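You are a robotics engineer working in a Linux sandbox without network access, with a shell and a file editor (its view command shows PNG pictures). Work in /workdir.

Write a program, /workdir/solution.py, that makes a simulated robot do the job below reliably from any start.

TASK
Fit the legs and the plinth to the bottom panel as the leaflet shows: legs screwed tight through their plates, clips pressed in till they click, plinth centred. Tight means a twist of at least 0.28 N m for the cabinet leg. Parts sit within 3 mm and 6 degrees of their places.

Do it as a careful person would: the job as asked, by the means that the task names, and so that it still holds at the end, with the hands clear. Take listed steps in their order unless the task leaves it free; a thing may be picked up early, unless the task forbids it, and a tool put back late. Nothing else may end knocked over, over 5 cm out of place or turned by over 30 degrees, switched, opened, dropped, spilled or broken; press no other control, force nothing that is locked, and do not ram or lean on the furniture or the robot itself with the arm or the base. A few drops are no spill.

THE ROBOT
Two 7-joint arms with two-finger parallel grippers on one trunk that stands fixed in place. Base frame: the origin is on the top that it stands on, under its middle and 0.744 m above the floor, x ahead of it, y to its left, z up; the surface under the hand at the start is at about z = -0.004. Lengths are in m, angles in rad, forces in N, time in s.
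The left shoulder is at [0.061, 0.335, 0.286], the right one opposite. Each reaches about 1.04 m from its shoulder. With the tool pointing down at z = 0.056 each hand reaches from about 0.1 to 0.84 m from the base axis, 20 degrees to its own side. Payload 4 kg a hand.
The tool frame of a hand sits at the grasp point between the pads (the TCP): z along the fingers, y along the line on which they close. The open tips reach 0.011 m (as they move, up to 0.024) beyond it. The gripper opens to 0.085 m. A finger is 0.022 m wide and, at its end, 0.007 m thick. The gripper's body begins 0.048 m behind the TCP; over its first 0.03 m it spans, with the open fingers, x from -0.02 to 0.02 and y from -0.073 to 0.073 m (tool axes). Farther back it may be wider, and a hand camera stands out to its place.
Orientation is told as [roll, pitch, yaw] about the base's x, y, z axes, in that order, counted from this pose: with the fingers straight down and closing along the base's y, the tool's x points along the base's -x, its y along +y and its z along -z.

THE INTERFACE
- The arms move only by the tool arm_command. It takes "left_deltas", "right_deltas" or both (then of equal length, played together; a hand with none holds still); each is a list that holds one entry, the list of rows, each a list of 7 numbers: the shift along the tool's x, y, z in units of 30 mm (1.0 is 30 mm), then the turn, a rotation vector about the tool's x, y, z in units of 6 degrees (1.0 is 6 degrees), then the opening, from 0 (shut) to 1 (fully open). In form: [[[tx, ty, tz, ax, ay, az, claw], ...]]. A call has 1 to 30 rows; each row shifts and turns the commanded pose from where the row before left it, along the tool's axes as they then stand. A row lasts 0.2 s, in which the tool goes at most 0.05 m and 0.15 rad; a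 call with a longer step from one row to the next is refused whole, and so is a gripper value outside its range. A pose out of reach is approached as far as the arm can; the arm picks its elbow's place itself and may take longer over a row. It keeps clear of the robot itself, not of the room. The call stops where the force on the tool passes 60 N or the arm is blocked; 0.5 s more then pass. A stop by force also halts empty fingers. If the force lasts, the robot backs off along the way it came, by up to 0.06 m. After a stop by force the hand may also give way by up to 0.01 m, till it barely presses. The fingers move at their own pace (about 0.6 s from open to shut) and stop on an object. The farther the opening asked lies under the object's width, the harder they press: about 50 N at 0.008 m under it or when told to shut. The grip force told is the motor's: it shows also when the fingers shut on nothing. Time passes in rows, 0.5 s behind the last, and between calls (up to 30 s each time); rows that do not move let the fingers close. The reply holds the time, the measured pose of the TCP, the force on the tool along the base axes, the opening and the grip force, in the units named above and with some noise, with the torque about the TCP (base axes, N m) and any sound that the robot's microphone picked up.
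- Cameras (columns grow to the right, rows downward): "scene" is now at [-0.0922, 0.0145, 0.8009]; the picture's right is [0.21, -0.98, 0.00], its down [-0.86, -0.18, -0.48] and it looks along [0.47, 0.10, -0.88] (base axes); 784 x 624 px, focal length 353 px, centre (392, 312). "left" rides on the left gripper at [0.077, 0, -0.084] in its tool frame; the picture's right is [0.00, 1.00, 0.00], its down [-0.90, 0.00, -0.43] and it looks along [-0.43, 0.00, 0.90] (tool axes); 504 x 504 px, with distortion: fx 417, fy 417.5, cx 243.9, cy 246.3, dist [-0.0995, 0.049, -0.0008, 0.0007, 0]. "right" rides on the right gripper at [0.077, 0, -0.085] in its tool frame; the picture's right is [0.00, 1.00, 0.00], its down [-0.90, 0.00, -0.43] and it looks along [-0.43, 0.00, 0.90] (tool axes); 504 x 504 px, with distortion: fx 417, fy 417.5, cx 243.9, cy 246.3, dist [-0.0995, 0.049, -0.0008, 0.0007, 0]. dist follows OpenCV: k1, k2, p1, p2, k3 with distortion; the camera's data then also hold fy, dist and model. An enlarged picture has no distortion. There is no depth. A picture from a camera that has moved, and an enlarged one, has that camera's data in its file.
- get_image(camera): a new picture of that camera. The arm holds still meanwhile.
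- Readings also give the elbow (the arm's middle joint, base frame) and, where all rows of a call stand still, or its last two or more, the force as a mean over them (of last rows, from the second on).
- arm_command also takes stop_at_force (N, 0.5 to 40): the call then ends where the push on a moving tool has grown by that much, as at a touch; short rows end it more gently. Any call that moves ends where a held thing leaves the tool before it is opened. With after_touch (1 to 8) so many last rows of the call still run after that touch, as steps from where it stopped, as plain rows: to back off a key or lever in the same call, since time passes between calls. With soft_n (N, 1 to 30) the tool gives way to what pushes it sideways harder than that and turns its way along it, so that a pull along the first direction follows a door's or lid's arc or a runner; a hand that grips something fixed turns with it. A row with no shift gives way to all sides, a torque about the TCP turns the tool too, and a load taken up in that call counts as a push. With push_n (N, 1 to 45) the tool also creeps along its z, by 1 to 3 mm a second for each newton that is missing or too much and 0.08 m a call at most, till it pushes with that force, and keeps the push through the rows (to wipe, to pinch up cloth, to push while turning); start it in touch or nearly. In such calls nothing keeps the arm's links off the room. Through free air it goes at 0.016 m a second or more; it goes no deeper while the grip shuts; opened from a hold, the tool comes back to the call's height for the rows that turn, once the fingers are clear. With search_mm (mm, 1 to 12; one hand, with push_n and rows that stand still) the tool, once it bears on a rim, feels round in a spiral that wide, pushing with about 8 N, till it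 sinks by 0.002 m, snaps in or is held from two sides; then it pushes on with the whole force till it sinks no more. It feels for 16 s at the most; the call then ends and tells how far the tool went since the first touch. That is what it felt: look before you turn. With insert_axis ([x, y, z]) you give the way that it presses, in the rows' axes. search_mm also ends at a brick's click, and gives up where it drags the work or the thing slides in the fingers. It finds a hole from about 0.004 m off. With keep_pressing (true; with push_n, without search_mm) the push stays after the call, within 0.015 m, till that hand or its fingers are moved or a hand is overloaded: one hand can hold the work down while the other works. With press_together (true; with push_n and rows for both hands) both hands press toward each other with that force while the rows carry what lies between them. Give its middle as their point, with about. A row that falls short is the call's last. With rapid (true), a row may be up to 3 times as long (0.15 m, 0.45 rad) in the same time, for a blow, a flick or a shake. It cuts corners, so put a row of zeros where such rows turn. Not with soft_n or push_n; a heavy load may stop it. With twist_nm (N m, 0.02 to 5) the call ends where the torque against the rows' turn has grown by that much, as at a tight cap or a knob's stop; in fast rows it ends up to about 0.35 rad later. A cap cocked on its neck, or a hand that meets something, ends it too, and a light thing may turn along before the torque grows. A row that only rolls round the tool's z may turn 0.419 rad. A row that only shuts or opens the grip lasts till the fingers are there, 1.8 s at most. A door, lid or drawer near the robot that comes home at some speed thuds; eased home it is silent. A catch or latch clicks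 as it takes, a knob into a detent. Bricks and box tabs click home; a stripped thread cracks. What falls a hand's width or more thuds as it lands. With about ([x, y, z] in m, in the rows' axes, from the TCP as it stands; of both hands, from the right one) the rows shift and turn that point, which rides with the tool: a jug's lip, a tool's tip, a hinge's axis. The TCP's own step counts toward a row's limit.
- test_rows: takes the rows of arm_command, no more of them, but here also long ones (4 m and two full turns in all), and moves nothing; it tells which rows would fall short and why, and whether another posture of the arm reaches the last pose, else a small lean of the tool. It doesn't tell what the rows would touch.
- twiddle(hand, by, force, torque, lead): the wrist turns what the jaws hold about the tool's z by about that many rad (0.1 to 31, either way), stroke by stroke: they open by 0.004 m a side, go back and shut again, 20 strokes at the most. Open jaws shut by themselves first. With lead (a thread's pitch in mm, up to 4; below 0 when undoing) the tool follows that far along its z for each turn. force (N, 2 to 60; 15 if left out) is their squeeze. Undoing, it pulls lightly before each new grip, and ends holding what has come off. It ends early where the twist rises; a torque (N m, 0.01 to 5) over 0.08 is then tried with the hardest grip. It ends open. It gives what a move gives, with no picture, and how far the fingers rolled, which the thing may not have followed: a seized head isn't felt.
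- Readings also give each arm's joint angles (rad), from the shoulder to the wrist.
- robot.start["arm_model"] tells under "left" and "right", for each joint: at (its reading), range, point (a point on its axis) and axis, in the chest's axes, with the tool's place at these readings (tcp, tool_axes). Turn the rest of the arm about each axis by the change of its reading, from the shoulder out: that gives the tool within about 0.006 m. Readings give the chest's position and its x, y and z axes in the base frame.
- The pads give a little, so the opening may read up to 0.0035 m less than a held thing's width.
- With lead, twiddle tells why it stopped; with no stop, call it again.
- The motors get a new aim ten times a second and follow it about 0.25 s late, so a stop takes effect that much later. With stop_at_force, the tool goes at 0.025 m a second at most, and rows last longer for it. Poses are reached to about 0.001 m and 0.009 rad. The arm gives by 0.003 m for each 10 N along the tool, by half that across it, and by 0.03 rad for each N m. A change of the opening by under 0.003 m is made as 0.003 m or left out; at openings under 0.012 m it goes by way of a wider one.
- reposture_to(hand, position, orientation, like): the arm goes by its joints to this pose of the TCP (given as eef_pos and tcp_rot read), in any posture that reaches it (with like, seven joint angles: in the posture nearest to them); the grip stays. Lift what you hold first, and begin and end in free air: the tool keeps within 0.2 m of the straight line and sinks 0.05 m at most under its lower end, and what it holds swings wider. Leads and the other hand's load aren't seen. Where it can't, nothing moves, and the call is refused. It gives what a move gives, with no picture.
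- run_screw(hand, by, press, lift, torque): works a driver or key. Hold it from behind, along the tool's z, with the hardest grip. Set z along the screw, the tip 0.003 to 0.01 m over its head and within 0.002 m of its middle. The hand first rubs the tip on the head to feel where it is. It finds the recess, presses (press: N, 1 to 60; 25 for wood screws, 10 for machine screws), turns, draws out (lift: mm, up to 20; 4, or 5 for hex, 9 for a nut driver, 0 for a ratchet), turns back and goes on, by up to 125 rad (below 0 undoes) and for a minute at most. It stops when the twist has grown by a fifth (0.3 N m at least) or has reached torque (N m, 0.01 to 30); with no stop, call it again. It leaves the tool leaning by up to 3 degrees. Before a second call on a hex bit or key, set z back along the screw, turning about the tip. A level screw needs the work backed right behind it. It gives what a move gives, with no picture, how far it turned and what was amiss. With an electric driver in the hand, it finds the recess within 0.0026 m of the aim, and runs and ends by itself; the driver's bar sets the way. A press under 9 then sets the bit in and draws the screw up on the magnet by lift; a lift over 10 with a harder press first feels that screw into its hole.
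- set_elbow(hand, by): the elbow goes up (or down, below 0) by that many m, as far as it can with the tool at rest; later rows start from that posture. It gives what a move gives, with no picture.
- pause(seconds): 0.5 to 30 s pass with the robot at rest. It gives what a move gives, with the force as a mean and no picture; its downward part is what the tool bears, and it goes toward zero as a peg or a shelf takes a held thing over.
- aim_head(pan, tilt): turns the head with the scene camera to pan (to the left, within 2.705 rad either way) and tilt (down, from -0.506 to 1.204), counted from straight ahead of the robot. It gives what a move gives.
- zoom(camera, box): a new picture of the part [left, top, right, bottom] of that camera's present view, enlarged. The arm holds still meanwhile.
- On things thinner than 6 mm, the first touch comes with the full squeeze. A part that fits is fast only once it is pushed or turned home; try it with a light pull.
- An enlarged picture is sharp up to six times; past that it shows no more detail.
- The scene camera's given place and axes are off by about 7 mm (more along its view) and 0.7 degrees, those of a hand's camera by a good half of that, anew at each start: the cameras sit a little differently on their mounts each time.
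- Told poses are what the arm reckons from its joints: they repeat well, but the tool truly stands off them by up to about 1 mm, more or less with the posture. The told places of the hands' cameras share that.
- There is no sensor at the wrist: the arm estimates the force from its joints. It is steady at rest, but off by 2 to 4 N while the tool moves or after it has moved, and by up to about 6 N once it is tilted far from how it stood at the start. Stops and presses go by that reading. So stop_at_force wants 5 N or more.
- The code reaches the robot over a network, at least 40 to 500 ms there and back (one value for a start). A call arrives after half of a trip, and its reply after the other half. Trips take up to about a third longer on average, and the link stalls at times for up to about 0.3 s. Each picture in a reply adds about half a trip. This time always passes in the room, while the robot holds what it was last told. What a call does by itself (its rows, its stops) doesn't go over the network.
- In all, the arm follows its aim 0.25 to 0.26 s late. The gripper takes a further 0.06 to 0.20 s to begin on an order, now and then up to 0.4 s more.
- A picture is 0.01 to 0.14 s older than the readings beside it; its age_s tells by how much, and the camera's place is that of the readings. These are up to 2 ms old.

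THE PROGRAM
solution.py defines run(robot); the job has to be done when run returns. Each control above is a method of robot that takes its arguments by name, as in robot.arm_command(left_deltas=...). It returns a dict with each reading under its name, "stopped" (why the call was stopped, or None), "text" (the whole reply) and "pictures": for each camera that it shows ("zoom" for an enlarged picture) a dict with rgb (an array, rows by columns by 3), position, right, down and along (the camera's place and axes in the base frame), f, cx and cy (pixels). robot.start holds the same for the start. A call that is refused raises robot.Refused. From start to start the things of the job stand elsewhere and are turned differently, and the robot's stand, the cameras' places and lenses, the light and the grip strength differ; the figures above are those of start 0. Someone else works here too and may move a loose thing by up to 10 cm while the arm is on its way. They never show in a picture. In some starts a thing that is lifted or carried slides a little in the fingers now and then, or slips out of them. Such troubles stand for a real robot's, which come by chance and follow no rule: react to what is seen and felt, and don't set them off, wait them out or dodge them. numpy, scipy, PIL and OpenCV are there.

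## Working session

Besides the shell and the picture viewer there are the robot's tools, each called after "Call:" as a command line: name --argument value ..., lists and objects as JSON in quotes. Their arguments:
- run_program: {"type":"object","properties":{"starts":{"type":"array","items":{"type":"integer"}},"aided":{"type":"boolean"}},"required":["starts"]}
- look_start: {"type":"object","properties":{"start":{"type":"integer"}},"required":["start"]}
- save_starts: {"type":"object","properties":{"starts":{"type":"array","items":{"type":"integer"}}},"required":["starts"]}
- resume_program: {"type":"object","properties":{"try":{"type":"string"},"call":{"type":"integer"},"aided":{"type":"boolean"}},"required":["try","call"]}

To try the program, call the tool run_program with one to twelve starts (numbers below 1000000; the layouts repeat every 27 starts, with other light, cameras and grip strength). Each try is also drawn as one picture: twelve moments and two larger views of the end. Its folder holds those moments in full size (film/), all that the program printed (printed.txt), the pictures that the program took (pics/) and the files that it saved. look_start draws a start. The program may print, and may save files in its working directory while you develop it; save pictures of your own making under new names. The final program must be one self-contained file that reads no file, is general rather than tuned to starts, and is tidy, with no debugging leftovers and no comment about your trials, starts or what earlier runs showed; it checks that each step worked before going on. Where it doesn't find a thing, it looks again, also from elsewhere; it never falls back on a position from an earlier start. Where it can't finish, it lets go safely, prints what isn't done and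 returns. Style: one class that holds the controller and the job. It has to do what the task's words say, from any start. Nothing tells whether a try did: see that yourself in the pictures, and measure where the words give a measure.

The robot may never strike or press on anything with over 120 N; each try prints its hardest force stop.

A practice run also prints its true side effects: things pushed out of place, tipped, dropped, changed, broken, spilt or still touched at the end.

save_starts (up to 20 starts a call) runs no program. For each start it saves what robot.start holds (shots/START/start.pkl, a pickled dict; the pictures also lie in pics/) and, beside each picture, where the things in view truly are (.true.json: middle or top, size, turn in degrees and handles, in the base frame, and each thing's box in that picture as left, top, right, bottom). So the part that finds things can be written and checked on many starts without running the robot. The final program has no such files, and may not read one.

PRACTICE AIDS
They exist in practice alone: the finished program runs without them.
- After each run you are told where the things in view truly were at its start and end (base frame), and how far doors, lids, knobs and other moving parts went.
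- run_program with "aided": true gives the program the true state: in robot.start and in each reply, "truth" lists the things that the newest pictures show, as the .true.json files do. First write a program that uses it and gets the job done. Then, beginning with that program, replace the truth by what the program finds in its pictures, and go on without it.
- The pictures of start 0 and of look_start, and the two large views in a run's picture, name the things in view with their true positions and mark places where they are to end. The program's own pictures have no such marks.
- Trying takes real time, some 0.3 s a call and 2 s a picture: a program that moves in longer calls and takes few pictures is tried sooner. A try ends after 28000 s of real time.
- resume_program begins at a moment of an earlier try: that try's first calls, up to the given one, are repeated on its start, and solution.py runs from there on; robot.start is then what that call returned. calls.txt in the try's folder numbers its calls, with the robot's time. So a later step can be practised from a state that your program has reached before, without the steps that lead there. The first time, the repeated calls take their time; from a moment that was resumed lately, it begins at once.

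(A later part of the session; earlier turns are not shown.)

```bash
cd /workdir && sed -n 1,345p src/n_job.py
```

```text
    # ------------------------------------------------------------ what lies where

    def loose(self, kind):
        return [thing for thing in self.things if thing.kind == kind and thing.seat is None]

    def seated(self, kind):
        return [thing for thing in self.things if thing.kind == kind and thing.seat is not None]

    def free_seats(self, kind):
        taken = [place_of(thing.seat) for thing in self.seated(kind)]
        return np.array([seat for seat in SEATS[kind] if all(length(place_of(seat) - at) > 0.04 for at in taken)])

    def forget(self, thing):
        self.things = [other for other in self.things if other is not thing]

    def move_panel(self, pose):
        self.panel.pose, self.top = pose, pose[2, 3] - 0.016
        for thing in self.things:
            if thing.seat is not None:
                thing.pose = pose @ thing.seat

    def take_stock(self):
        """Survey the bench: the big things, the height of everything else, and the small parts."""
        start = self.first["scene"]
        scans = list(self.survey(back_project(start, start.centre, 0), 0.62, 0.52))
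        views = [view for scan in scans for view in scan]
        points = np.vstack([scan_points(scan, self.bench) for scan in scans])
        self.panel = find_board("panel", np.eye(4), views, points, self.bench, np.median(points[:, 2]) - 0.003, [])
        self.things = [self.panel]
        self.move_panel(face_panel(self.panel.pose, views))
        for kind, tilts in (("plinth", [0]), ("plate holder", [0]), ("leg holder", [0, np.pi / 2])):
            thing = max((find_board(kind, lying, views, points, self.bench, self.top, self.things)
                         for lying in turn(X, tilts)), key=lambda thing: thing.merit)
            if thing.merit > 0.55:
                self.things.append(thing)
        self.things += [make_thing("rest", plinth.pose) for plinth in self.loose("plinth")]
        self.heights = height_map(points - self.top * Z, self.bench, self.things)
        for scan in scans:
            self.note_parts(scan)
        self.heights = height_map(points - self.top * Z, self.bench, self.things)

    def note_parts(self, views):
        """Add the small parts that a scan shows; of two in one place the better fit stays."""
        middles = cells_round(-9 * (X + Y), 9 * (X + Y))[1]
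        depth, along = middles @ self.bench.way[:2], (middles - self.panel.pose[:2, 3]) @ self.bench.along[:2]
        outside = (depth < self.bench.front + 0.01) | (depth > self.bench.back - 0.02) | (np.abs(along) > 0.7)
        known = [thing for thing in self.things if thing.kind not in RESTING or thing.merit > 0.75]
        for part in find_parts([*map(prepared, views)], known, np.maximum(self.heights, 0.01 * outside), self.top):
            if abs((middle(part) - middle(self.panel)) @ self.bench.along) > 0.56:
                part.merit *= 0.7
            if part.merit < 0.75 and any(length(middle(part) - spot) < 0.025 for spot in self.mirages):
                continue
            rivals = [thing for thing in self.things if thing.kind in RESTING and length(middle(thing) - middle(part)) < 0.028]
            if all(rival.merit < part.merit and rival.seat is None for rival in rivals):
                for rival in rivals:
                    self.forget(rival)
                self.things.append(part)

    def without_others(self, views, thing):
        """The views, blind where the other parts hide the thing."""
        others = [other for other in self.things if other.kind in SEATS and other.merit > 0.75]
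        others += [make_thing(held.kind, self.tool(hand) @ held.pose) for hand, held in self.held.items() if held]
        views = [SimpleNamespace(**{**vars(view), "blind": view.blind.copy()}) for view in views]
        edge = apply(thing.pose, SHAPES[thing.kind].edge[::3])
        for view, other in itertools.product(views, others):
            to_other, shape = inverse(other.pose), SHAPES[other.kind]
            if (length(middle(other) - middle(thing)) > 0.001
                    and crossed(shape.solids, apply(to_other, edge), place_of(to_other @ view.pose)).any()
                    and (thing.kind not in ("leg", "plinth") or middle(other)[2] > middle(thing)[2] - 0.015)):
                view.blind |= silhouette(view, shape, other.pose, 0.002)
        return views

    def inspect(self, part):
        """Look at a loose part from close by. If it is no longer there, look round and raise."""
        self.map_obstacles()
        if part.kind == "plinth":
            views = self.scan(middle(part), 0.36)
            pose, share = fit_pose(SHAPES["plinth"], part.pose, views, (6, 4, 3, 2, 1.5, 1), slack_in(part.pose, *LEVEL))
            seen = make_thing("plinth", pose, share, share)
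        else:
            views = self.scan(middle(part), 0.25)
            maps = [*map(prepared, views)]
            seen = polish(max(part_near((part.kind,), middle(part), maps, self.top, 6), fit_part(part.kind, part.pose, maps),
                              key=lambda thing: thing.merit), maps)
        log('seen', seen.kind, show(seen.pose), '%.2f %.2f' % (seen.share, seen.merit), 'moved', (middle(seen) - middle(part)) * 1e3)
        if seen.share < 0.33 or seen.merit < 0.55:
            self.forget(part)
            self.mirages.append(middle(part))
            self.note_parts(self.scan(middle(part), 0.42))
            raise RuntimeError(f"the {part.kind} is not where it was")
        pose = rolled_level(seen.pose) if part.kind == "leg" else seen.pose
        sunk = self.top - 0.002 - apply(pose, SHAPES[part.kind].corners)[:, 2].min()
        part.pose, part.merit = shift(max(sunk, 0) * Z) @ pose, max(seen.merit, 0.8)
        for seat in np.vstack(shift(PROUD[part.kind] * Z) @ self.free_seats(part.kind)[:, None] @ SAME_WAYS[part.kind]):
            off = inverse(self.panel.pose @ seat) @ pose
            if length(place_of(off)) < 0.004 and length(turn_of(off)) < 0.15:
                part.seat, part.pose = seat, self.panel.pose @ seat
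        for other in self.loose(part.kind):
            if other is not part and length(middle(other) - middle(part)) < 0.018:
                self.forget(other)
        self.note_parts(views)

    def search(self, kind):
        """Go over the bench again, from lower down, till a part of that kind turns up."""
        self.map_obstacles()
        for views in self.survey(middle(self.panel), 0.66, 0.42):
            self.note_parts(views)
            if any(part.merit > 0.7 for part in self.loose(kind)):
                return
        if not self.loose(kind):
            raise RuntimeError(f"no further {kind} is to be seen")

    def locate_panel(self, views, slack=SLIDING):
        guess = self.panel.pose
        pose, self.panel.share = fit_pose(SHAPES["panel"], guess, self.without_others(views, self.panel),
                                          (6, 4, 3, 2, 1.2, 0.8, 0.8), slack_in(guess, *slack))
        log('panel', show(inverse(guess) @ pose), '%.2f' % self.panel.share)
        if self.panel.share < PANEL_SHARE:
            raise RuntimeError("the panel is not where it was")
        self.move_panel(pose)

    def view_panel(self):
        """Scan the panel and measure where it lies, seeking it from higher up if it has been moved."""
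        self.map_obstacles()
        views = self.scan(middle(self.panel) + 0.03 * Z, 0.36)
        try:
            self.locate_panel(views, LEVEL)
        except RuntimeError:
            views = self.scan(middle(self.panel), 0.55)
            found = find_board("panel", np.eye(4), views, scan_points(views, self.bench), self.bench, self.top, [])
            self.move_panel(max(found.pose @ turn(Z, [0, np.pi]), key=lambda pose: pose[:3, 0] @ self.panel.pose[:3, 0]))
            self.map_obstacles()
            views = self.scan(middle(self.panel) + 0.03 * Z, 0.36)
            self.locate_panel(views, LEVEL)
        return views

    def review(self, kind):
        """See that the parts of a kind stand in their seats; any that does not counts as loose again."""
        views = self.view_panel()
        for part in self.seated(kind):
            pose, share = refit(kind, part.pose, SHOVES, self.without_others(views, part), SLIDING)
            off = inverse(part.pose) @ pose
            log('review', kind, show(off), '%.2f' % share)
            if not part.fast and (share < 0.25 or length(place_of(off)[int(kind == "plinth"):]) > 0.005):
                part.seat = None
            elif kind == "plinth":
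                part.pose, part.seat = pose, part.seat @ off
        if len(self.free_seats(kind)):
            raise RuntimeError(f"a {kind} is not in its seat")
        self.reviewed.add(kind)

    # ------------------------------------------------------------ planning grasps

    def grasp_costs(self, hand, poses, grasps, allowed=True, play=0.007, margin=0.004):
        """For each part pose (..., 4, 4) and each grasp: its cost, and the posture that hovers over it."""
        tools = poses[..., None, :, :] @ grasps.pose
        costs, postures = np.full(tools.shape[:-2], np.inf), np.zeros(tools.shape[:-2] + (7,))
        gap = np.full(costs.shape, -1.0)
        near = length(place_of(tools, -0.31 * Z) - self.arm[hand].points[1])
        fine = allowed & (tools[..., 2, 2] < -0.3) & (np.abs(tools[..., 2, 1]) < 0.53) & (near < 0.74) & (near > 0.23)
        for width in np.unique(grasps.width):
            some = fine & (grasps.width == width)
            if some.any():
                balls = gripping_balls(width, play)
                balls[:, 3] += margin * (balls[:, 3] > 0.01)
                gap[some] = self.hand_gap(balls, tools[some])
        fine = gap > 0
        if fine.any():
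            postures[fine], costs[fine] = self.best_posture(hand, np.stack([lifted(tools[fine], HOVER), tools[fine]], 1))
        return costs + 250 * (0.005 - gap).clip(0) + 2 * np.abs(tools[..., 2, 1]), postures

    def grasp_table(self, kind, poses, allowed, play):
        """Costs and postures by pose, hand, way round and grasp."""
        tables = [self.grasp_costs(hand, poses[:, None] @ SAME_WAYS[kind], GRASPS[kind], allowed, play) for hand in HANDS]
        return [np.stack(table, 1) for table in zip(*tables)]

    def bench_spots(self, step):
        """Places on the bench before the robot, well inside its edges."""
        spots = grid(0.7, 1.0, 0, step=step) + 0.4 * X
        depth = spots @ self.bench.way
        return spots[(depth > self.bench.front + 0.14) & (depth < self.bench.back - 0.12) & (length(spots) > 0.17)]

    def staging_poses(self, part):
        """Poses in which the part could be laid down on free places of the bench."""
        if part.kind == "plinth":
            return part.home[None]
        spots = self.bench_spots(0.02)
        room = np.minimum(self.field[cell_of(spots)][:, 0] * 1e-3, self.field[cell_of(spots)][:, 12] * 6e-4)
        reach = np.array([(np.abs(length(spots - arm.points[0] * [1, 1, 0]) - 0.48) - 0.1).clip(0) for arm in self.arm.values()])
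        chosen = []
        for strain in (reach.max(0), reach.max(0), reach[0], reach[1]):
            score = room.clip(0, 0.1) - 0.3 * strain - 0.02 * length(spots - place_of(self.panel.pose)) - (room < 0.055)
            for spot in chosen:
                score -= length(spots - spot) < 0.12
            chosen.append(spots[score.argmax()])
        shape = SHAPES[part.kind]
        lying = RESTING[part.kind][0] @ shift(-middle_of(shape))
        lying = shift((self.top - apply(lying, shape.corners)[:, 2].min()) * Z) @ lying
        return np.array([shift(spot) @ turn(Z, yaw) @ lying for spot in chosen for yaw in np.arange(12) * np.pi / 6])

    def seating_costs(self, kind):
        """By hand and grasp, the cost of putting a part straight into a free seat."""
        return self.grasp_table(kind, self.panel.pose @ self.free_seats(kind), GRASPS[kind].final, 0.003)[0].min((0, 2))

    def look_ahead(self, part):
        """What it costs to seat the part, with new grips on the way: from each hand's grasps, and from where it may be laid."""
        stages, grasps, held = self.staging_poses(part), GRASPS[part.kind], self.seating_costs(part.kind)
        handling = self.grasp_table(part.kind, stages, True, 0.007)[0].min(2)
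        for _ in range(3):
            laid = (handling + held + grasps.cost).min((1, 2)) + 4
            passed = (passing_table(part.kind) + (held + grasps.cost)[::-1, None]).min(2)
            held = np.minimum(np.minimum(held, passed), (handling + laid[:, None, None]).min(0))
        return SimpleNamespace(held=held, stages=stages, laid=laid)

    def plan_pick(self, part):
        self.map_obstacles(part)
        grasps, part.home, part.ahead = GRASPS[part.kind], part.pose, None
        plays = (0.007, 0.0025)
        costs, over = map(np.vstack, zip(*(self.grasp_table(part.kind, part.pose[None], True, play) for play in plays)))
        costs += grasps.cost + np.stack([self.effort(hand, over[:, h]) for h, hand in enumerate(HANDS)], 1)
        costs[1] += 1
        totals = costs + self.seating_costs(part.kind)[:, None]
        if totals.min() > 5:
            part.ahead = self.look_ahead(part)
            totals = costs + part.ahead.held[:, None]
        if totals.min() == np.inf:
            raise RuntimeError(f"no way to take the {part.kind} to a seat")
        p, h, i, g = best = np.unravel_index(totals.argmin(), totals.shape)
        log('pick plan', HANDS[h], '%.1f of %.1f' % (costs[best], totals[best]), show(grasps.pose[g] @ FINGERS_DOWN))
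        return SimpleNamespace(hand=HANDS[h], grasp=grasps.pose[g], width=grasps.width[g], final=grasps.final[g],
                               same=SAME_WAYS[part.kind][i], play=plays[p], over=over[best])

    def plan_placing(self, hand, poses, extra):
        """Of the poses, each with its extra cost, the one that the held part is best brought to."""
        held, ways = self.held[hand], SAME_WAYS[self.held[hand].kind]
        grasp = SimpleNamespace(pose=inverse(held.pose)[None], width=np.array([self.gap(hand)]))
        costs, over = self.grasp_costs(hand, poses[:, None] @ ways, grasp, True, 0.003, 0.001)
        costs = (costs + self.effort(hand, over))[..., 0] + np.reshape(extra, (-1, 1))
        k, i = np.unravel_index(costs.argmin(), costs.shape)
        return SimpleNamespace(cost=costs[k, i], hand=hand, goal=poses[k] @ ways[i], over=over[k, i, 0], grasp=grasp.pose[0])

    def plan_meeting(self, giver, grasp, width):
        """The postures in which the hands best meet in the air, for the other to take the held part by that grasp."""
        held, taker = self.held[giver], other_hand(giver)
        given, shoulders = inverse(held.pose), [self.arm[hand].points[0] * [1, 1, 0] for hand in (giver, taker)]
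        across = unit(given[:3, 2] - grasp[:3, 2])
        aside = unit(np.cross(across, given[:3, 2] + 0.01 * given[:3, 0]))
        level = np.eye(4)
        level[:3, :3] = across, aside, np.cross(across, aside)
        spots = self.bench_spots(0.08)
        spots = spots[np.argsort(length(spots - 0.38 * X))[:20]]
        spots = np.vstack([spots + (self.top + height) * Z for height in (0.14, 0.22, 0.32)])
        yaw, pitch, roll = block((0, 0.6, -0.6), (0, 0.5, -0.5), (0, 0.6, -0.6, 1.2, -1.2)).T
        turns = turn(Z, heading(shoulders[1] - shoulders[0]) + yaw) @ turn(Y, pitch) @ turn(X, roll) @ level
        poses = (shift(spots)[:, None] @ turns @ shift(-place_of(grasp))).reshape(-1, 4, 4)
        costs, postures = 3 * poses[:, 2, 3], []
        stops = shift(np.outer([0, HOVER], -Z))
        for hand, path, balls in ((giver, given @ stops, self.load_balls(giver)), (taker, grasp @ stops[::-1], hand_balls(0.085))):
            over, cost = self.best_posture(hand, poses[:, None] @ path)
            costs += cost + self.effort(hand, over) + np.where(self.hand_gap(balls, poses @ path[0]) > 0.035, 0, np.inf)
            postures.append(over)
        for k in np.argsort(costs)[:min(np.isfinite(costs).sum(), 30)]:
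            ours = self.moving_balls(giver, postures[0][k][None], self.load_balls(giver))
            theirs = self.moving_balls(taker, postures[1][k][None], gripping_balls(width, 0.007))
            if ball_gap(ours, theirs[0])[0] > 0.024:
                return SimpleNamespace(cost=costs[k], hand=taker, grasp=grasp, width=width, offer=postures[0][k], over=postures[1][k])
        return None

    def plan_passing(self, giver, limit):
        """The best hand-over of the held part, if there is one that costs less than the limit."""
        held, grasps = self.held[giver], GRASPS[self.held[giver].kind]
        costs = (passing_costs(held.kind, inverse(held.pose), self.gap(giver)) + grasps.cost + self.doubt()
                 + held.ahead.held[HANDS.index(other_hand(giver))])
        takers, options = SAME_WAYS[held.kind][:, None] @ grasps.pose, []
        while costs.min() < limit and len(options) < 2:
            i, g = np.unravel_index(costs.argmin(), costs.shape)
            plan = self.plan_meeting(giver, takers[i, g], grasps.width[g])
            if plan:
                plan.cost, plan.final = plan.cost + costs[i, g], grasps.final[g]
                options.append(plan)
            costs[(takers[..., :3, :3] * takers[i, g, :3, :3]).sum((2, 3)) > 2.6] = np.inf
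        return min(options, key=lambda option: option.cost, default=None)

    def plan_touch(self, part, grasps, play):
        """The easiest of the grasps on a part that stays where it is."""
        self.map_obstacles(part)
        ways, options = SAME_WAYS[part.kind], []
        for hand in HANDS:
            costs, over = self.grasp_costs(hand, part.pose @ ways, grasps, True, play)
            costs += grasps.cost + self.effort(hand, over)
            i, g = np.unravel_index(costs.argmin(), costs.shape)
            options.append(SimpleNamespace(cost=costs[i, g], hand=hand, grasp=grasps.pose[g], width=grasps.width[g],
                                           same=ways[i], play=play, over=over[i, g]))
        self.map_obstacles()
        if min(option.cost for option in options) == np.inf:
            raise RuntimeError(f"the {part.kind} is out of reach")
        return min(options, key=lambda option: option.cost)

    def plan_tightening(self, leg):
        """One hand's strokes about the leg, and the other's hold on another leg, clear of each other."""
        ways, grasps, holds = SAME_WAYS["leg"], GRASPS["leg"], {hand: [] for hand in HANDS}
        balls = hand_balls(grasps.width[0] + 0.014)
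        for other in self.seated("leg"):
            self.map_obstacles(other)
            for hand in HANDS if other is not leg else ():
                costs, over = self.grasp_costs(hand, other.pose @ ways, grasps, grasps.width == grasps.width[0])
                holds[hand] += [SimpleNamespace(cost=costs[i, g] + self.effort(hand, over[i, g]), hand=hand, part=other,
                                                grasp=grasps.pose[g], width=grasps.width[g], same=ways[i], play=0.007,
                                                over=over[i, g]) for i, g in np.argwhere(costs < 4)]
        self.map_obstacles(leg)
        options = []
        for hand, arc in itertools.product(HANDS, (1.2, 0.8, 0.45)):
            helps = holds[other_hand(hand)]
            if not helps:
                continue
            helper = self.moving_balls(other_hand(hand), np.array([hold.over for hold in helps]), balls[balls[:, 3] > 0.01])
            helper = np.concatenate([helper, helper - [0, 0, HOVER, 0]], 1)
            middles = (leg.pose @ ways[:, None] @ TWISTS.pose).reshape(-1, 4, 4)
            swings = leg.pose @ turn(Z, arc * np.array([0, 0.5, 1, 0.5, 0, -0.5, -1])) @ inverse(leg.pose)
            paths = np.concatenate([lifted(middles, HOVER)[:, None], swings @ middles[:, None]], 1)
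            over, costs = self.best_posture(hand, paths)
            gaps = self.hand_gap(balls, paths.reshape(-1, 4, 4)).reshape(len(paths), -1).min(1)
            costs += np.where(gaps > 0.008, 0, np.inf) + np.tile(TWISTS.cost, len(ways)) + 1.5 / arc + self.effort(hand, over)
            for k in np.argsort(costs)[:min(np.isfinite(costs).sum(), 40)]:
                if options and costs[k] > min(option[0] for option in options):
                    break
                postures = solve_posture(self.arm[hand], np.repeat(paths[k], 3, 0), np.tile([-0.3, 0, 0.3], len(paths[k])))[0]
                swept = np.vstack([*link_balls(forward(self.arm[hand], np.vstack([postures, over[k]]))[0]),
                                   *carried_balls(balls[balls[:, 3] > 0.01], paths[k])])
                apart = ball_gap(helper, swept)
                total = np.array([hold.cost for hold in helps]) + np.where(apart > 0.025, 25 * (0.08 - apart).clip(0), np.inf)
                i, g = divmod(k, len(TWISTS.cost))
                stroke = SimpleNamespace(hand=hand, grasp=TWISTS.pose[g], width=TWISTS.width[g], same=ways[i], play=0.007,
                                         over=over[k], arc=arc)
                options.append((costs[k] + total.min(), stroke, helps[total.argmin()]))
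        self.map_obstacles()
        cost, stroke, hold = min(options, key=lambda option: option[0], default=(np.inf, None, None))
        if cost == np.inf:
            raise RuntimeError("no way to hold the panel and turn the leg")
        log('twist %.1f' % cost, stroke.hand, stroke.arc, show(stroke.grasp @ FINGERS_DOWN), 'hold', show(hold.grasp @ FINGERS_DOWN), length(middle(hold.part) - middle(leg)))
        return stroke, hold

    # ------------------------------------------------------------ picking and placing
```

```bash
cd /workdir && sed -n 346,700p src/n_job.py
```

```text
    def look_at(self, hand, kind, pose):
        """A close view of a part from a hand's camera."""
        corners = apply(pose, SHAPES[kind].corners)
        return self.look(hand, np.vstack(corners + 0.006 * np.vstack([np.eye(3), -np.eye(3)])[:, None]))

    def reach_for(self, part, plan):
        """From the hover, see that the part is still there and lower the open fingers round it."""
        hand, pose, views = plan.hand, part.pose @ plan.same, []
        self.grip(hand, plan.width + 2 * plan.play)
        for height in (0.035, 0):
            views += self.without_others([self.look_at(hand, part.kind, pose)], part)
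            pose, share = refit(part.kind, pose, SHOVES, views, SLIDING)
            log('before grasp', show(inverse(part.pose @ plan.same) @ pose), '%.2f' % share)
            if share < 0.3 - 0.03 * min(self.mishaps, 4):
                self.panel.share *= part.seat is None
                raise RuntimeError(f"the {part.kind} has been moved")
            if height:
                self.glide(hand, lifted(pose @ plan.grasp, height))
        goal = pose @ plan.grasp
        if self.line(hand, goal, 0.004, stop_at_force=9) and length(place_of(goal) - place_of(self.tool(hand))) > 0.004:
            raise RuntimeError(f"the fingers met something beside the {part.kind}")

    def take_hold(self, plan):
        self.grip(plan.hand, 0)
        if abs(self.gap(plan.hand) - plan.width) > 0.005:
            raise RuntimeError("the fingers did not close on the part")

    def pick(self, kind):
        """Pick up a loose part of the kind, by a grasp from which it can be brought to a seat."""
        if not self.loose(kind):
            self.search(kind)
        part = max(self.loose(kind), key=lambda part: min(part.merit, 0.8) - 0.1 * part.tries
                   - 0.05 * length(middle(part) - middle(self.panel)))
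        part.tries = max(part.tries, 0) + 1
        self.inspect(part)
        if part.seat is not None:
            return
        plan = self.plan_pick(part)
        self.map_obstacles()
        self.go(plan.hand, plan.over)
        self.reach_for(part, plan)
        self.take_hold(plan)
        self.forget(part)
        skin, up = apply(part.pose, SHAPES[kind].skin), 0.08 * Z
        part.pose, part.final, part.share = inverse(plan.grasp), plan.final, 1.0
        self.held[plan.hand] = part
        for leg in self.seated("leg"):
            away = min((skin - middle(leg)) * [1, 1, 0], key=length)
            if length(away) < 0.024:
                self.glide(plan.hand, shift(0.01 * unit(away) + 0.012 * Z) @ self.tool(plan.hand), 0.005)
        self.glide(plan.hand, shift(up) @ self.tool(plan.hand), 0.02)

    def see_held(self, hand):
        """Measure how the part lies in the fingers; it may have slid or swivelled between the pads."""
        held, tool = self.held[hand], self.tool(hand)
        if self.gap(hand) < 0.004:
            raise RuntimeError(f"the {held.kind} has slipped out")
        part = make_thing(held.kind, tool @ held.pose)
        views = self.without_others([self.look_at(hand, held.kind, part.pose)], part)
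        pose, share = refit(held.kind, part.pose, tool @ SLIPS @ inverse(tool), views, NEARLY)
        if share < min(0.7, held.share - 0.04):
            wide = refit(held.kind, part.pose, tool @ SLIDES @ inverse(tool), views, NEARLY)
            pose, share = wide if wide[1] > share + 0.03 else (pose, share)
        log('in hand', show(inverse(part.pose) @ pose), '%.2f' % share)
        held.pose, held.share = inverse(tool) @ pose if share > HELD_SHARE else held.pose, share

    def arrive(self, hand, posture):
        """Carry the held part to a posture and see that it still lies in the fingers as it did."""
        before = self.held[hand].pose
        self.go(hand, posture)
        self.see_held(hand)
        slide = self.held[hand].pose @ inverse(before)
        if length(place_of(slide)) > 0.003 or length(turn_of(slide)) > 0.07:
            raise RuntimeError(f"the {self.held[hand].kind} has slid in the fingers")

    def insert(self, plan):
        """Lower the held part into its seat. Where it meets the rim, lift it and try a little aside."""
        hand, held, seat = plan.hand, self.held[plan.hand], inverse(self.panel.pose) @ plan.goal
        self.arrive(hand, plan.over)
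        if held.kind == "plinth":
            self.glide(hand, shift(0.03 * self.panel.pose[:3, 1] + 0.03 * Z) @ self.tool(hand))
        self.locate_panel([self.look(hand)])
        clicks, over = self.clicks, shift((DEPTH[held.kind] + 0.005) * Z)
        for miss in MISSES[held.kind]:
            goal = self.panel.pose @ seat @ miss @ inverse(held.pose)
            if held.kind == "plinth":
                self.glide(hand, shift((self.tool(hand) - goal)[2, 3] * Z) @ goal)
            self.glide(hand, over @ goal, 0.015)
            self.glide(hand, over @ goal)
            bias = self.force(hand)
            self.line(hand, shift((PROUD[held.kind] - 0.006) * Z) @ goal, 0.0015, stop_at_force=7)
            log('SHORT', (place_of(self.tool(hand)) - place_of(goal)) * 1e3)
            self.see_held(hand)
            off = inverse(self.panel.pose @ seat) @ self.tool(hand) @ held.pose
            log('off', show(off))
            if off[2, 3] < PROUD[held.kind] + 0.33 * DEPTH[held.kind] and off[2, 2] > np.cos(0.08):
                if held.kind == "clip":
                    self.push_home(hand, bias, clicks)
                self.release(hand)
                held.seat, held.tries = shift(PROUD[held.kind] * Z) @ seat, 0
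                held.fast = held.kind == "clip" and self.clicks > clicks
                self.move_panel(self.panel.pose)
                return
            self.glide(hand, shift((over[2, 3] - off[2, 3]) * Z) @ self.tool(hand), 0.01)
            self.see_held(hand)
        held.final, self.panel.share = held.kind == "plinth", 0
        raise RuntimeError(f"the {held.kind} does not go in")

    def set_down(self, plan):
        self.arrive(plan.hand, plan.over)
        goal = plan.goal @ inverse(self.held[plan.hand].pose)
        self.glide(plan.hand, shift(0.03 * Z) @ goal, 0.015)
        self.line(plan.hand, shift(-0.002 * Z) @ goal, 0.003, stop_at_force=6)
        self.release(plan.hand)

    def hand_over(self, plan):
        """Pass the held part, in the air, to the other hand."""
        taker, giver = plan.hand, other_hand(plan.hand)
        self.grip(taker, plan.width + 0.014)
        self.arrive(giver, plan.offer)
        if not self.travel(taker, plan.over):
            raise RuntimeError(f"no clear way for the {taker} arm")
        self.see_held(giver)
        held, back = self.held[giver], shift(-HOVER * Z)
        goal = self.tool(giver) @ held.pose @ plan.grasp
        self.glide(taker, goal @ shift(-0.035 * Z))
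        try:
            self.line(taker, goal, 0.004, stop_at_force=7)
            log('short of the part', show(inverse(goal) @ self.tool(taker)))
            if length(place_of(goal) - place_of(self.tool(taker))) > 0.004:
                raise RuntimeError("the hands did not meet")
            self.take_hold(plan)
        except RuntimeError:
            self.grip(taker, plan.width + 0.014)
            self.glide(taker, self.tool(taker) @ back, 0.02)
            raise
        self.grip(giver, self.gap(giver) + 0.012)
        held.pose, held.final, held.share = inverse(self.tool(taker)) @ self.tool(giver) @ held.pose, plan.final, 1.0
        self.held = {giver: None, taker: held}
        self.glide(giver, self.tool(giver) @ back, 0.02)

    def release(self, hand):
        self.grip(hand, self.gap(hand) + 0.007)
        held, self.held[hand] = self.held[hand], None
        if held:
            held.pose = self.tool(hand) @ held.pose
            self.things.append(held)
        self.glide(hand, lifted(self.tool(hand), HOVER), 0.02)

    def deliver(self, hand):
        """Take the held part one move nearer to a seat: into it, on to the bench or into the other hand."""
        held = self.held[hand]
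        self.see_held(hand)
        self.map_obstacles()
        unseen = 20 * (held.share < HELD_SHARE)
        seating = self.plan_placing(hand, self.panel.pose @ self.free_seats(held.kind), unseen if held.final else np.inf)
        if seating.cost < 5:
            return self.insert(seating)
        held.ahead = held.ahead or self.look_ahead(held)
        laying = self.plan_placing(hand, held.ahead.stages, held.ahead.laid.clip(0, 50) + 50 * (held.kind == "plinth"))
        passing = self.plan_passing(hand, min(seating.cost, laying.cost) - unseen)
        log('deliver', seating.cost, laying.cost, passing and passing.cost)
        if passing and passing.cost < min(seating.cost, laying.cost) + 1.5:
            return self.hand_over(passing)
        if min(seating.cost, laying.cost) == np.inf:
            raise RuntimeError(f"no way on with the {held.kind}")
        return self.insert(seating) if seating.cost < laying.cost else self.set_down(laying)

    # ------------------------------------------------------------ making fast

    def tighten(self, leg):
        """Screw the leg in, stroke by stroke, while the other hand keeps the panel from turning."""
        stroke, hold = self.plan_tightening(leg)
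        hand = stroke.hand
        self.make_room(hold.hand, np.vstack(self.moving_balls(hand, stroke.over[None], self.load_balls(hand))))
        self.go(hand, stroke.over)
        if not self.travel(hold.hand, hold.over):
            raise RuntimeError(f"no clear way for the {hold.hand} arm")
        self.reach_for(hold.part, hold)
        self.take_hold(hold)
        self.reach_for(leg, stroke)
        start, stops = self.tool(hand), 0

        def rolled():
            return -turn_of(self.tool(hand) @ inverse(start))[2]

        def arc(tool, first, last, pace, lead):
            angles = np.linspace(first, last, int(abs(last - first) / pace) + 2)[1:]
            return tool @ inverse(stroke.grasp) @ shift(np.outer(angles, -lead * Z)) @ turn(Z, -angles) @ stroke.grasp

        while stops < (2 if leg.turned > THREAD_TURN - 1.5 else 4):
            if leg.turned > THREAD_TURN + 12:
                leg.turned = THREAD_TURN
                raise RuntimeError("the leg does not get tight")
            self.follow(hand, arc(start, rolled(), -stroke.arc, 0.14, 0))
            self.take_hold(stroke)
            pace = 0.025 if stops else 0.05 if leg.turned + 2 * stroke.arc > THREAD_TURN - 1.5 else 0.14
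            before = rolled()
            stopped = self.follow(hand, arc(self.tool(hand), 0, stroke.arc - before, pace, 0.0006), twist_nm=TIGHT)
            leg.turned += rolled() - before
            stops = (stops + 1 if rolled() - before < 0.5 else 1) if stopped else 0
            log('stroke', leg.turned, stops, (place_of(self.tool(hand)) - place_of(start)) * 1e3, self.force(hand), self.force(hold.hand))
            if stopped and "torque" not in stopped:
                raise RuntimeError(stopped)
            self.grip(hand, stroke.width + 2 * stroke.play)
        leg.seat, leg.fast = shift(-PROUD["leg"] * Z) @ leg.seat, True
        self.follow(hand, arc(start, rolled(), 0, 0.14, 0))
        self.glide(hand, lifted(self.tool(hand), HOVER))
        self.release(hold.hand)
        self.locate_panel([self.look(hand), self.look(hold.hand)])

    def push_home(self, hand, bias, clicks):
        """Press straight down, harder and harder, till there is a further click or the full force is reached."""
        for _ in range(14):
            force = self.force(hand) - bias
            if self.clicks > clicks or force[2] > FULL_PUSH:
                return
            step = 0.0003 * force * [1, 1, 0] - min(0.0035, 0.0004 * (FULL_PUSH + 3 - force[2])) * Z
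            if self.follow(hand, shift([step / 2, step]) @ self.tool(hand)):
                return

    def press(self, clip):
        """Press the clip home with the tips of the shut fingers. One that bears the full force twice is home already."""
        plan = self.plan_touch(clip, PRESSES, 0)
        hand, clicks = plan.hand, self.clicks
        self.go(hand, plan.over)
        self.reach_for(clip, plan)
        bias = self.force(hand)
        self.line(hand, shift(-0.007 * Z) @ self.tool(hand), 0.0015, stop_at_force=6)
        self.push_home(hand, bias, clicks)
        clip.pressed += (self.force(hand) - bias)[2] > FULL_PUSH - 3
        clip.fast = self.clicks > clicks or clip.pressed > 1
        self.glide(hand, shift(HOVER * Z) @ self.tool(hand), 0.02)
        if not clip.fast:
            self.reviewed.discard("clip")
            raise RuntimeError("the clip did not click")

    def centre(self, plinth):
        """Slide the plinth along in its clips, unless it is centred."""
        plinth.fast = abs(plinth.seat[0, 3]) < min(0.0007 + 0.0003 * plinth.tries, 0.0025)
        if plinth.fast:
            return
        plan = self.plan_touch(plinth, GRASPS["plinth"], 0.005)
        self.go(plan.hand, plan.over)
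        self.reach_for(plinth, plan)
        self.reviewed.discard("plinth")
        self.take_hold(plan)
        along = shift(-plinth.seat[0, 3] * self.panel.pose[:3, 0])
        self.glide(plan.hand, shift(0.003 * Z) @ along @ self.tool(plan.hand), 0.002)
        plinth.seat = shift(-plinth.seat[0, 3] * X) @ plinth.seat
        self.line(plan.hand, shift(-0.006 * Z) @ self.tool(plan.hand), 0.0015, stop_at_force=7)
        self.release(plan.hand)

    # ------------------------------------------------------------ the whole job

    def begin(self):
        if self.bench is None:
            for hand in HANDS:
                self.calibrate(hand)
            self.find_wall()
        for hand in HANDS:
            self.glide(hand, shift(max(0.36 - self.tool(hand)[2, 3], 0) * Z) @ self.tool(hand))
        self.take_stock()
        self.view_panel()
        self.reviewed.add("panel")

    def undone(self):
        """The kinds of parts, in the leaflet's order, that are not all fast yet."""
        return [kind for kind, seats in SEATS.items() if sum(part.fast for part in self.seated(kind)) < len(seats)]

    def advance(self, kind):
        """Do the next thing that the leaflet's step for that kind still needs."""
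        if "panel" not in self.reviewed:
            self.begin()
        elif any(self.held.values()):
            self.deliver("left" if self.held["left"] else "right")
        elif len(self.free_seats(kind)):
            self.pick(kind)
        elif kind not in self.reviewed:
            self.review(kind)
        else:
            part = min((part for part in self.seated(kind) if not part.fast), key=lambda part: part.tries)
            part.tries += 1
            if kind == "plate":
                part.fast = True
            else:
                {"leg": self.tighten, "clip": self.press, "plinth": self.centre}[kind](part)

    def recover(self):
        """After a mishap: note what has slipped out, lift the hands, and find the panel if it is in doubt."""
        for hand, held in self.held.items():
            low = self.tool(hand)[2, 3] < self.top + 0.11
            if held:
                self.grip(hand, 0)
            if held and self.gap(hand) < 0.004:
                held.pose, held.tries, self.held[hand] = self.tool(hand) @ held.pose, -9, None
                held.pose = shift((self.top + 0.015 - middle(held)[2]) * Z) @ held.pose
                self.things.append(held)
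            if low and self.held[hand]:
                self.glide(hand, shift(0.05 * Z) @ self.tool(hand), 0.02)
            elif low:
                self.release(hand)
        if "panel" in self.reviewed and self.panel.share < PANEL_SHARE:
            self.view_panel()

    def stand_clear(self):
        """Lay down what is still held and take both hands away from the work."""
        self.map_obstacles()
        for hand in HANDS:
            if self.held[hand]:
                plan = self.plan_placing(hand, self.staging_poses(self.held[hand]), 0)
                if plan.cost < np.inf:
                    self.travel(hand, plan.over)
                self.line(hand, shift((self.top - self.tool(hand)[2, 3]) * Z) @ self.tool(hand), 0.004, stop_at_force=6)
                self.release(hand)
            self.make_room(hand, np.array([[*middle(self.panel), 0.08]]))

    def work(self):
        most, idle, troubled = 0, 0, False
        while self.undone() and idle < 30:
            try:
                if troubled:
                    self.recover()
                checkpoint(self, self.undone()[0])
                troubled = False
                self.advance(self.undone()[0])
            except RuntimeError as error:
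                print(f"Trying again: {error}")
                self.mishaps, troubled = self.mishaps + 1, True
            done = sum(1 + thing.fast for thing in self.things if thing.seat is not None)
            most, idle, self.mishaps = (done, 0, 0) if done > most else (most, idle + 1, self.mishaps)
        try:
            self.recover()
            self.stand_clear()
        except RuntimeError as error:
            print(f"The hands could not be cleared: {error}")
        print("Not done: " + ", ".join(self.undone()) if self.undone() else "All parts are fitted.")
```

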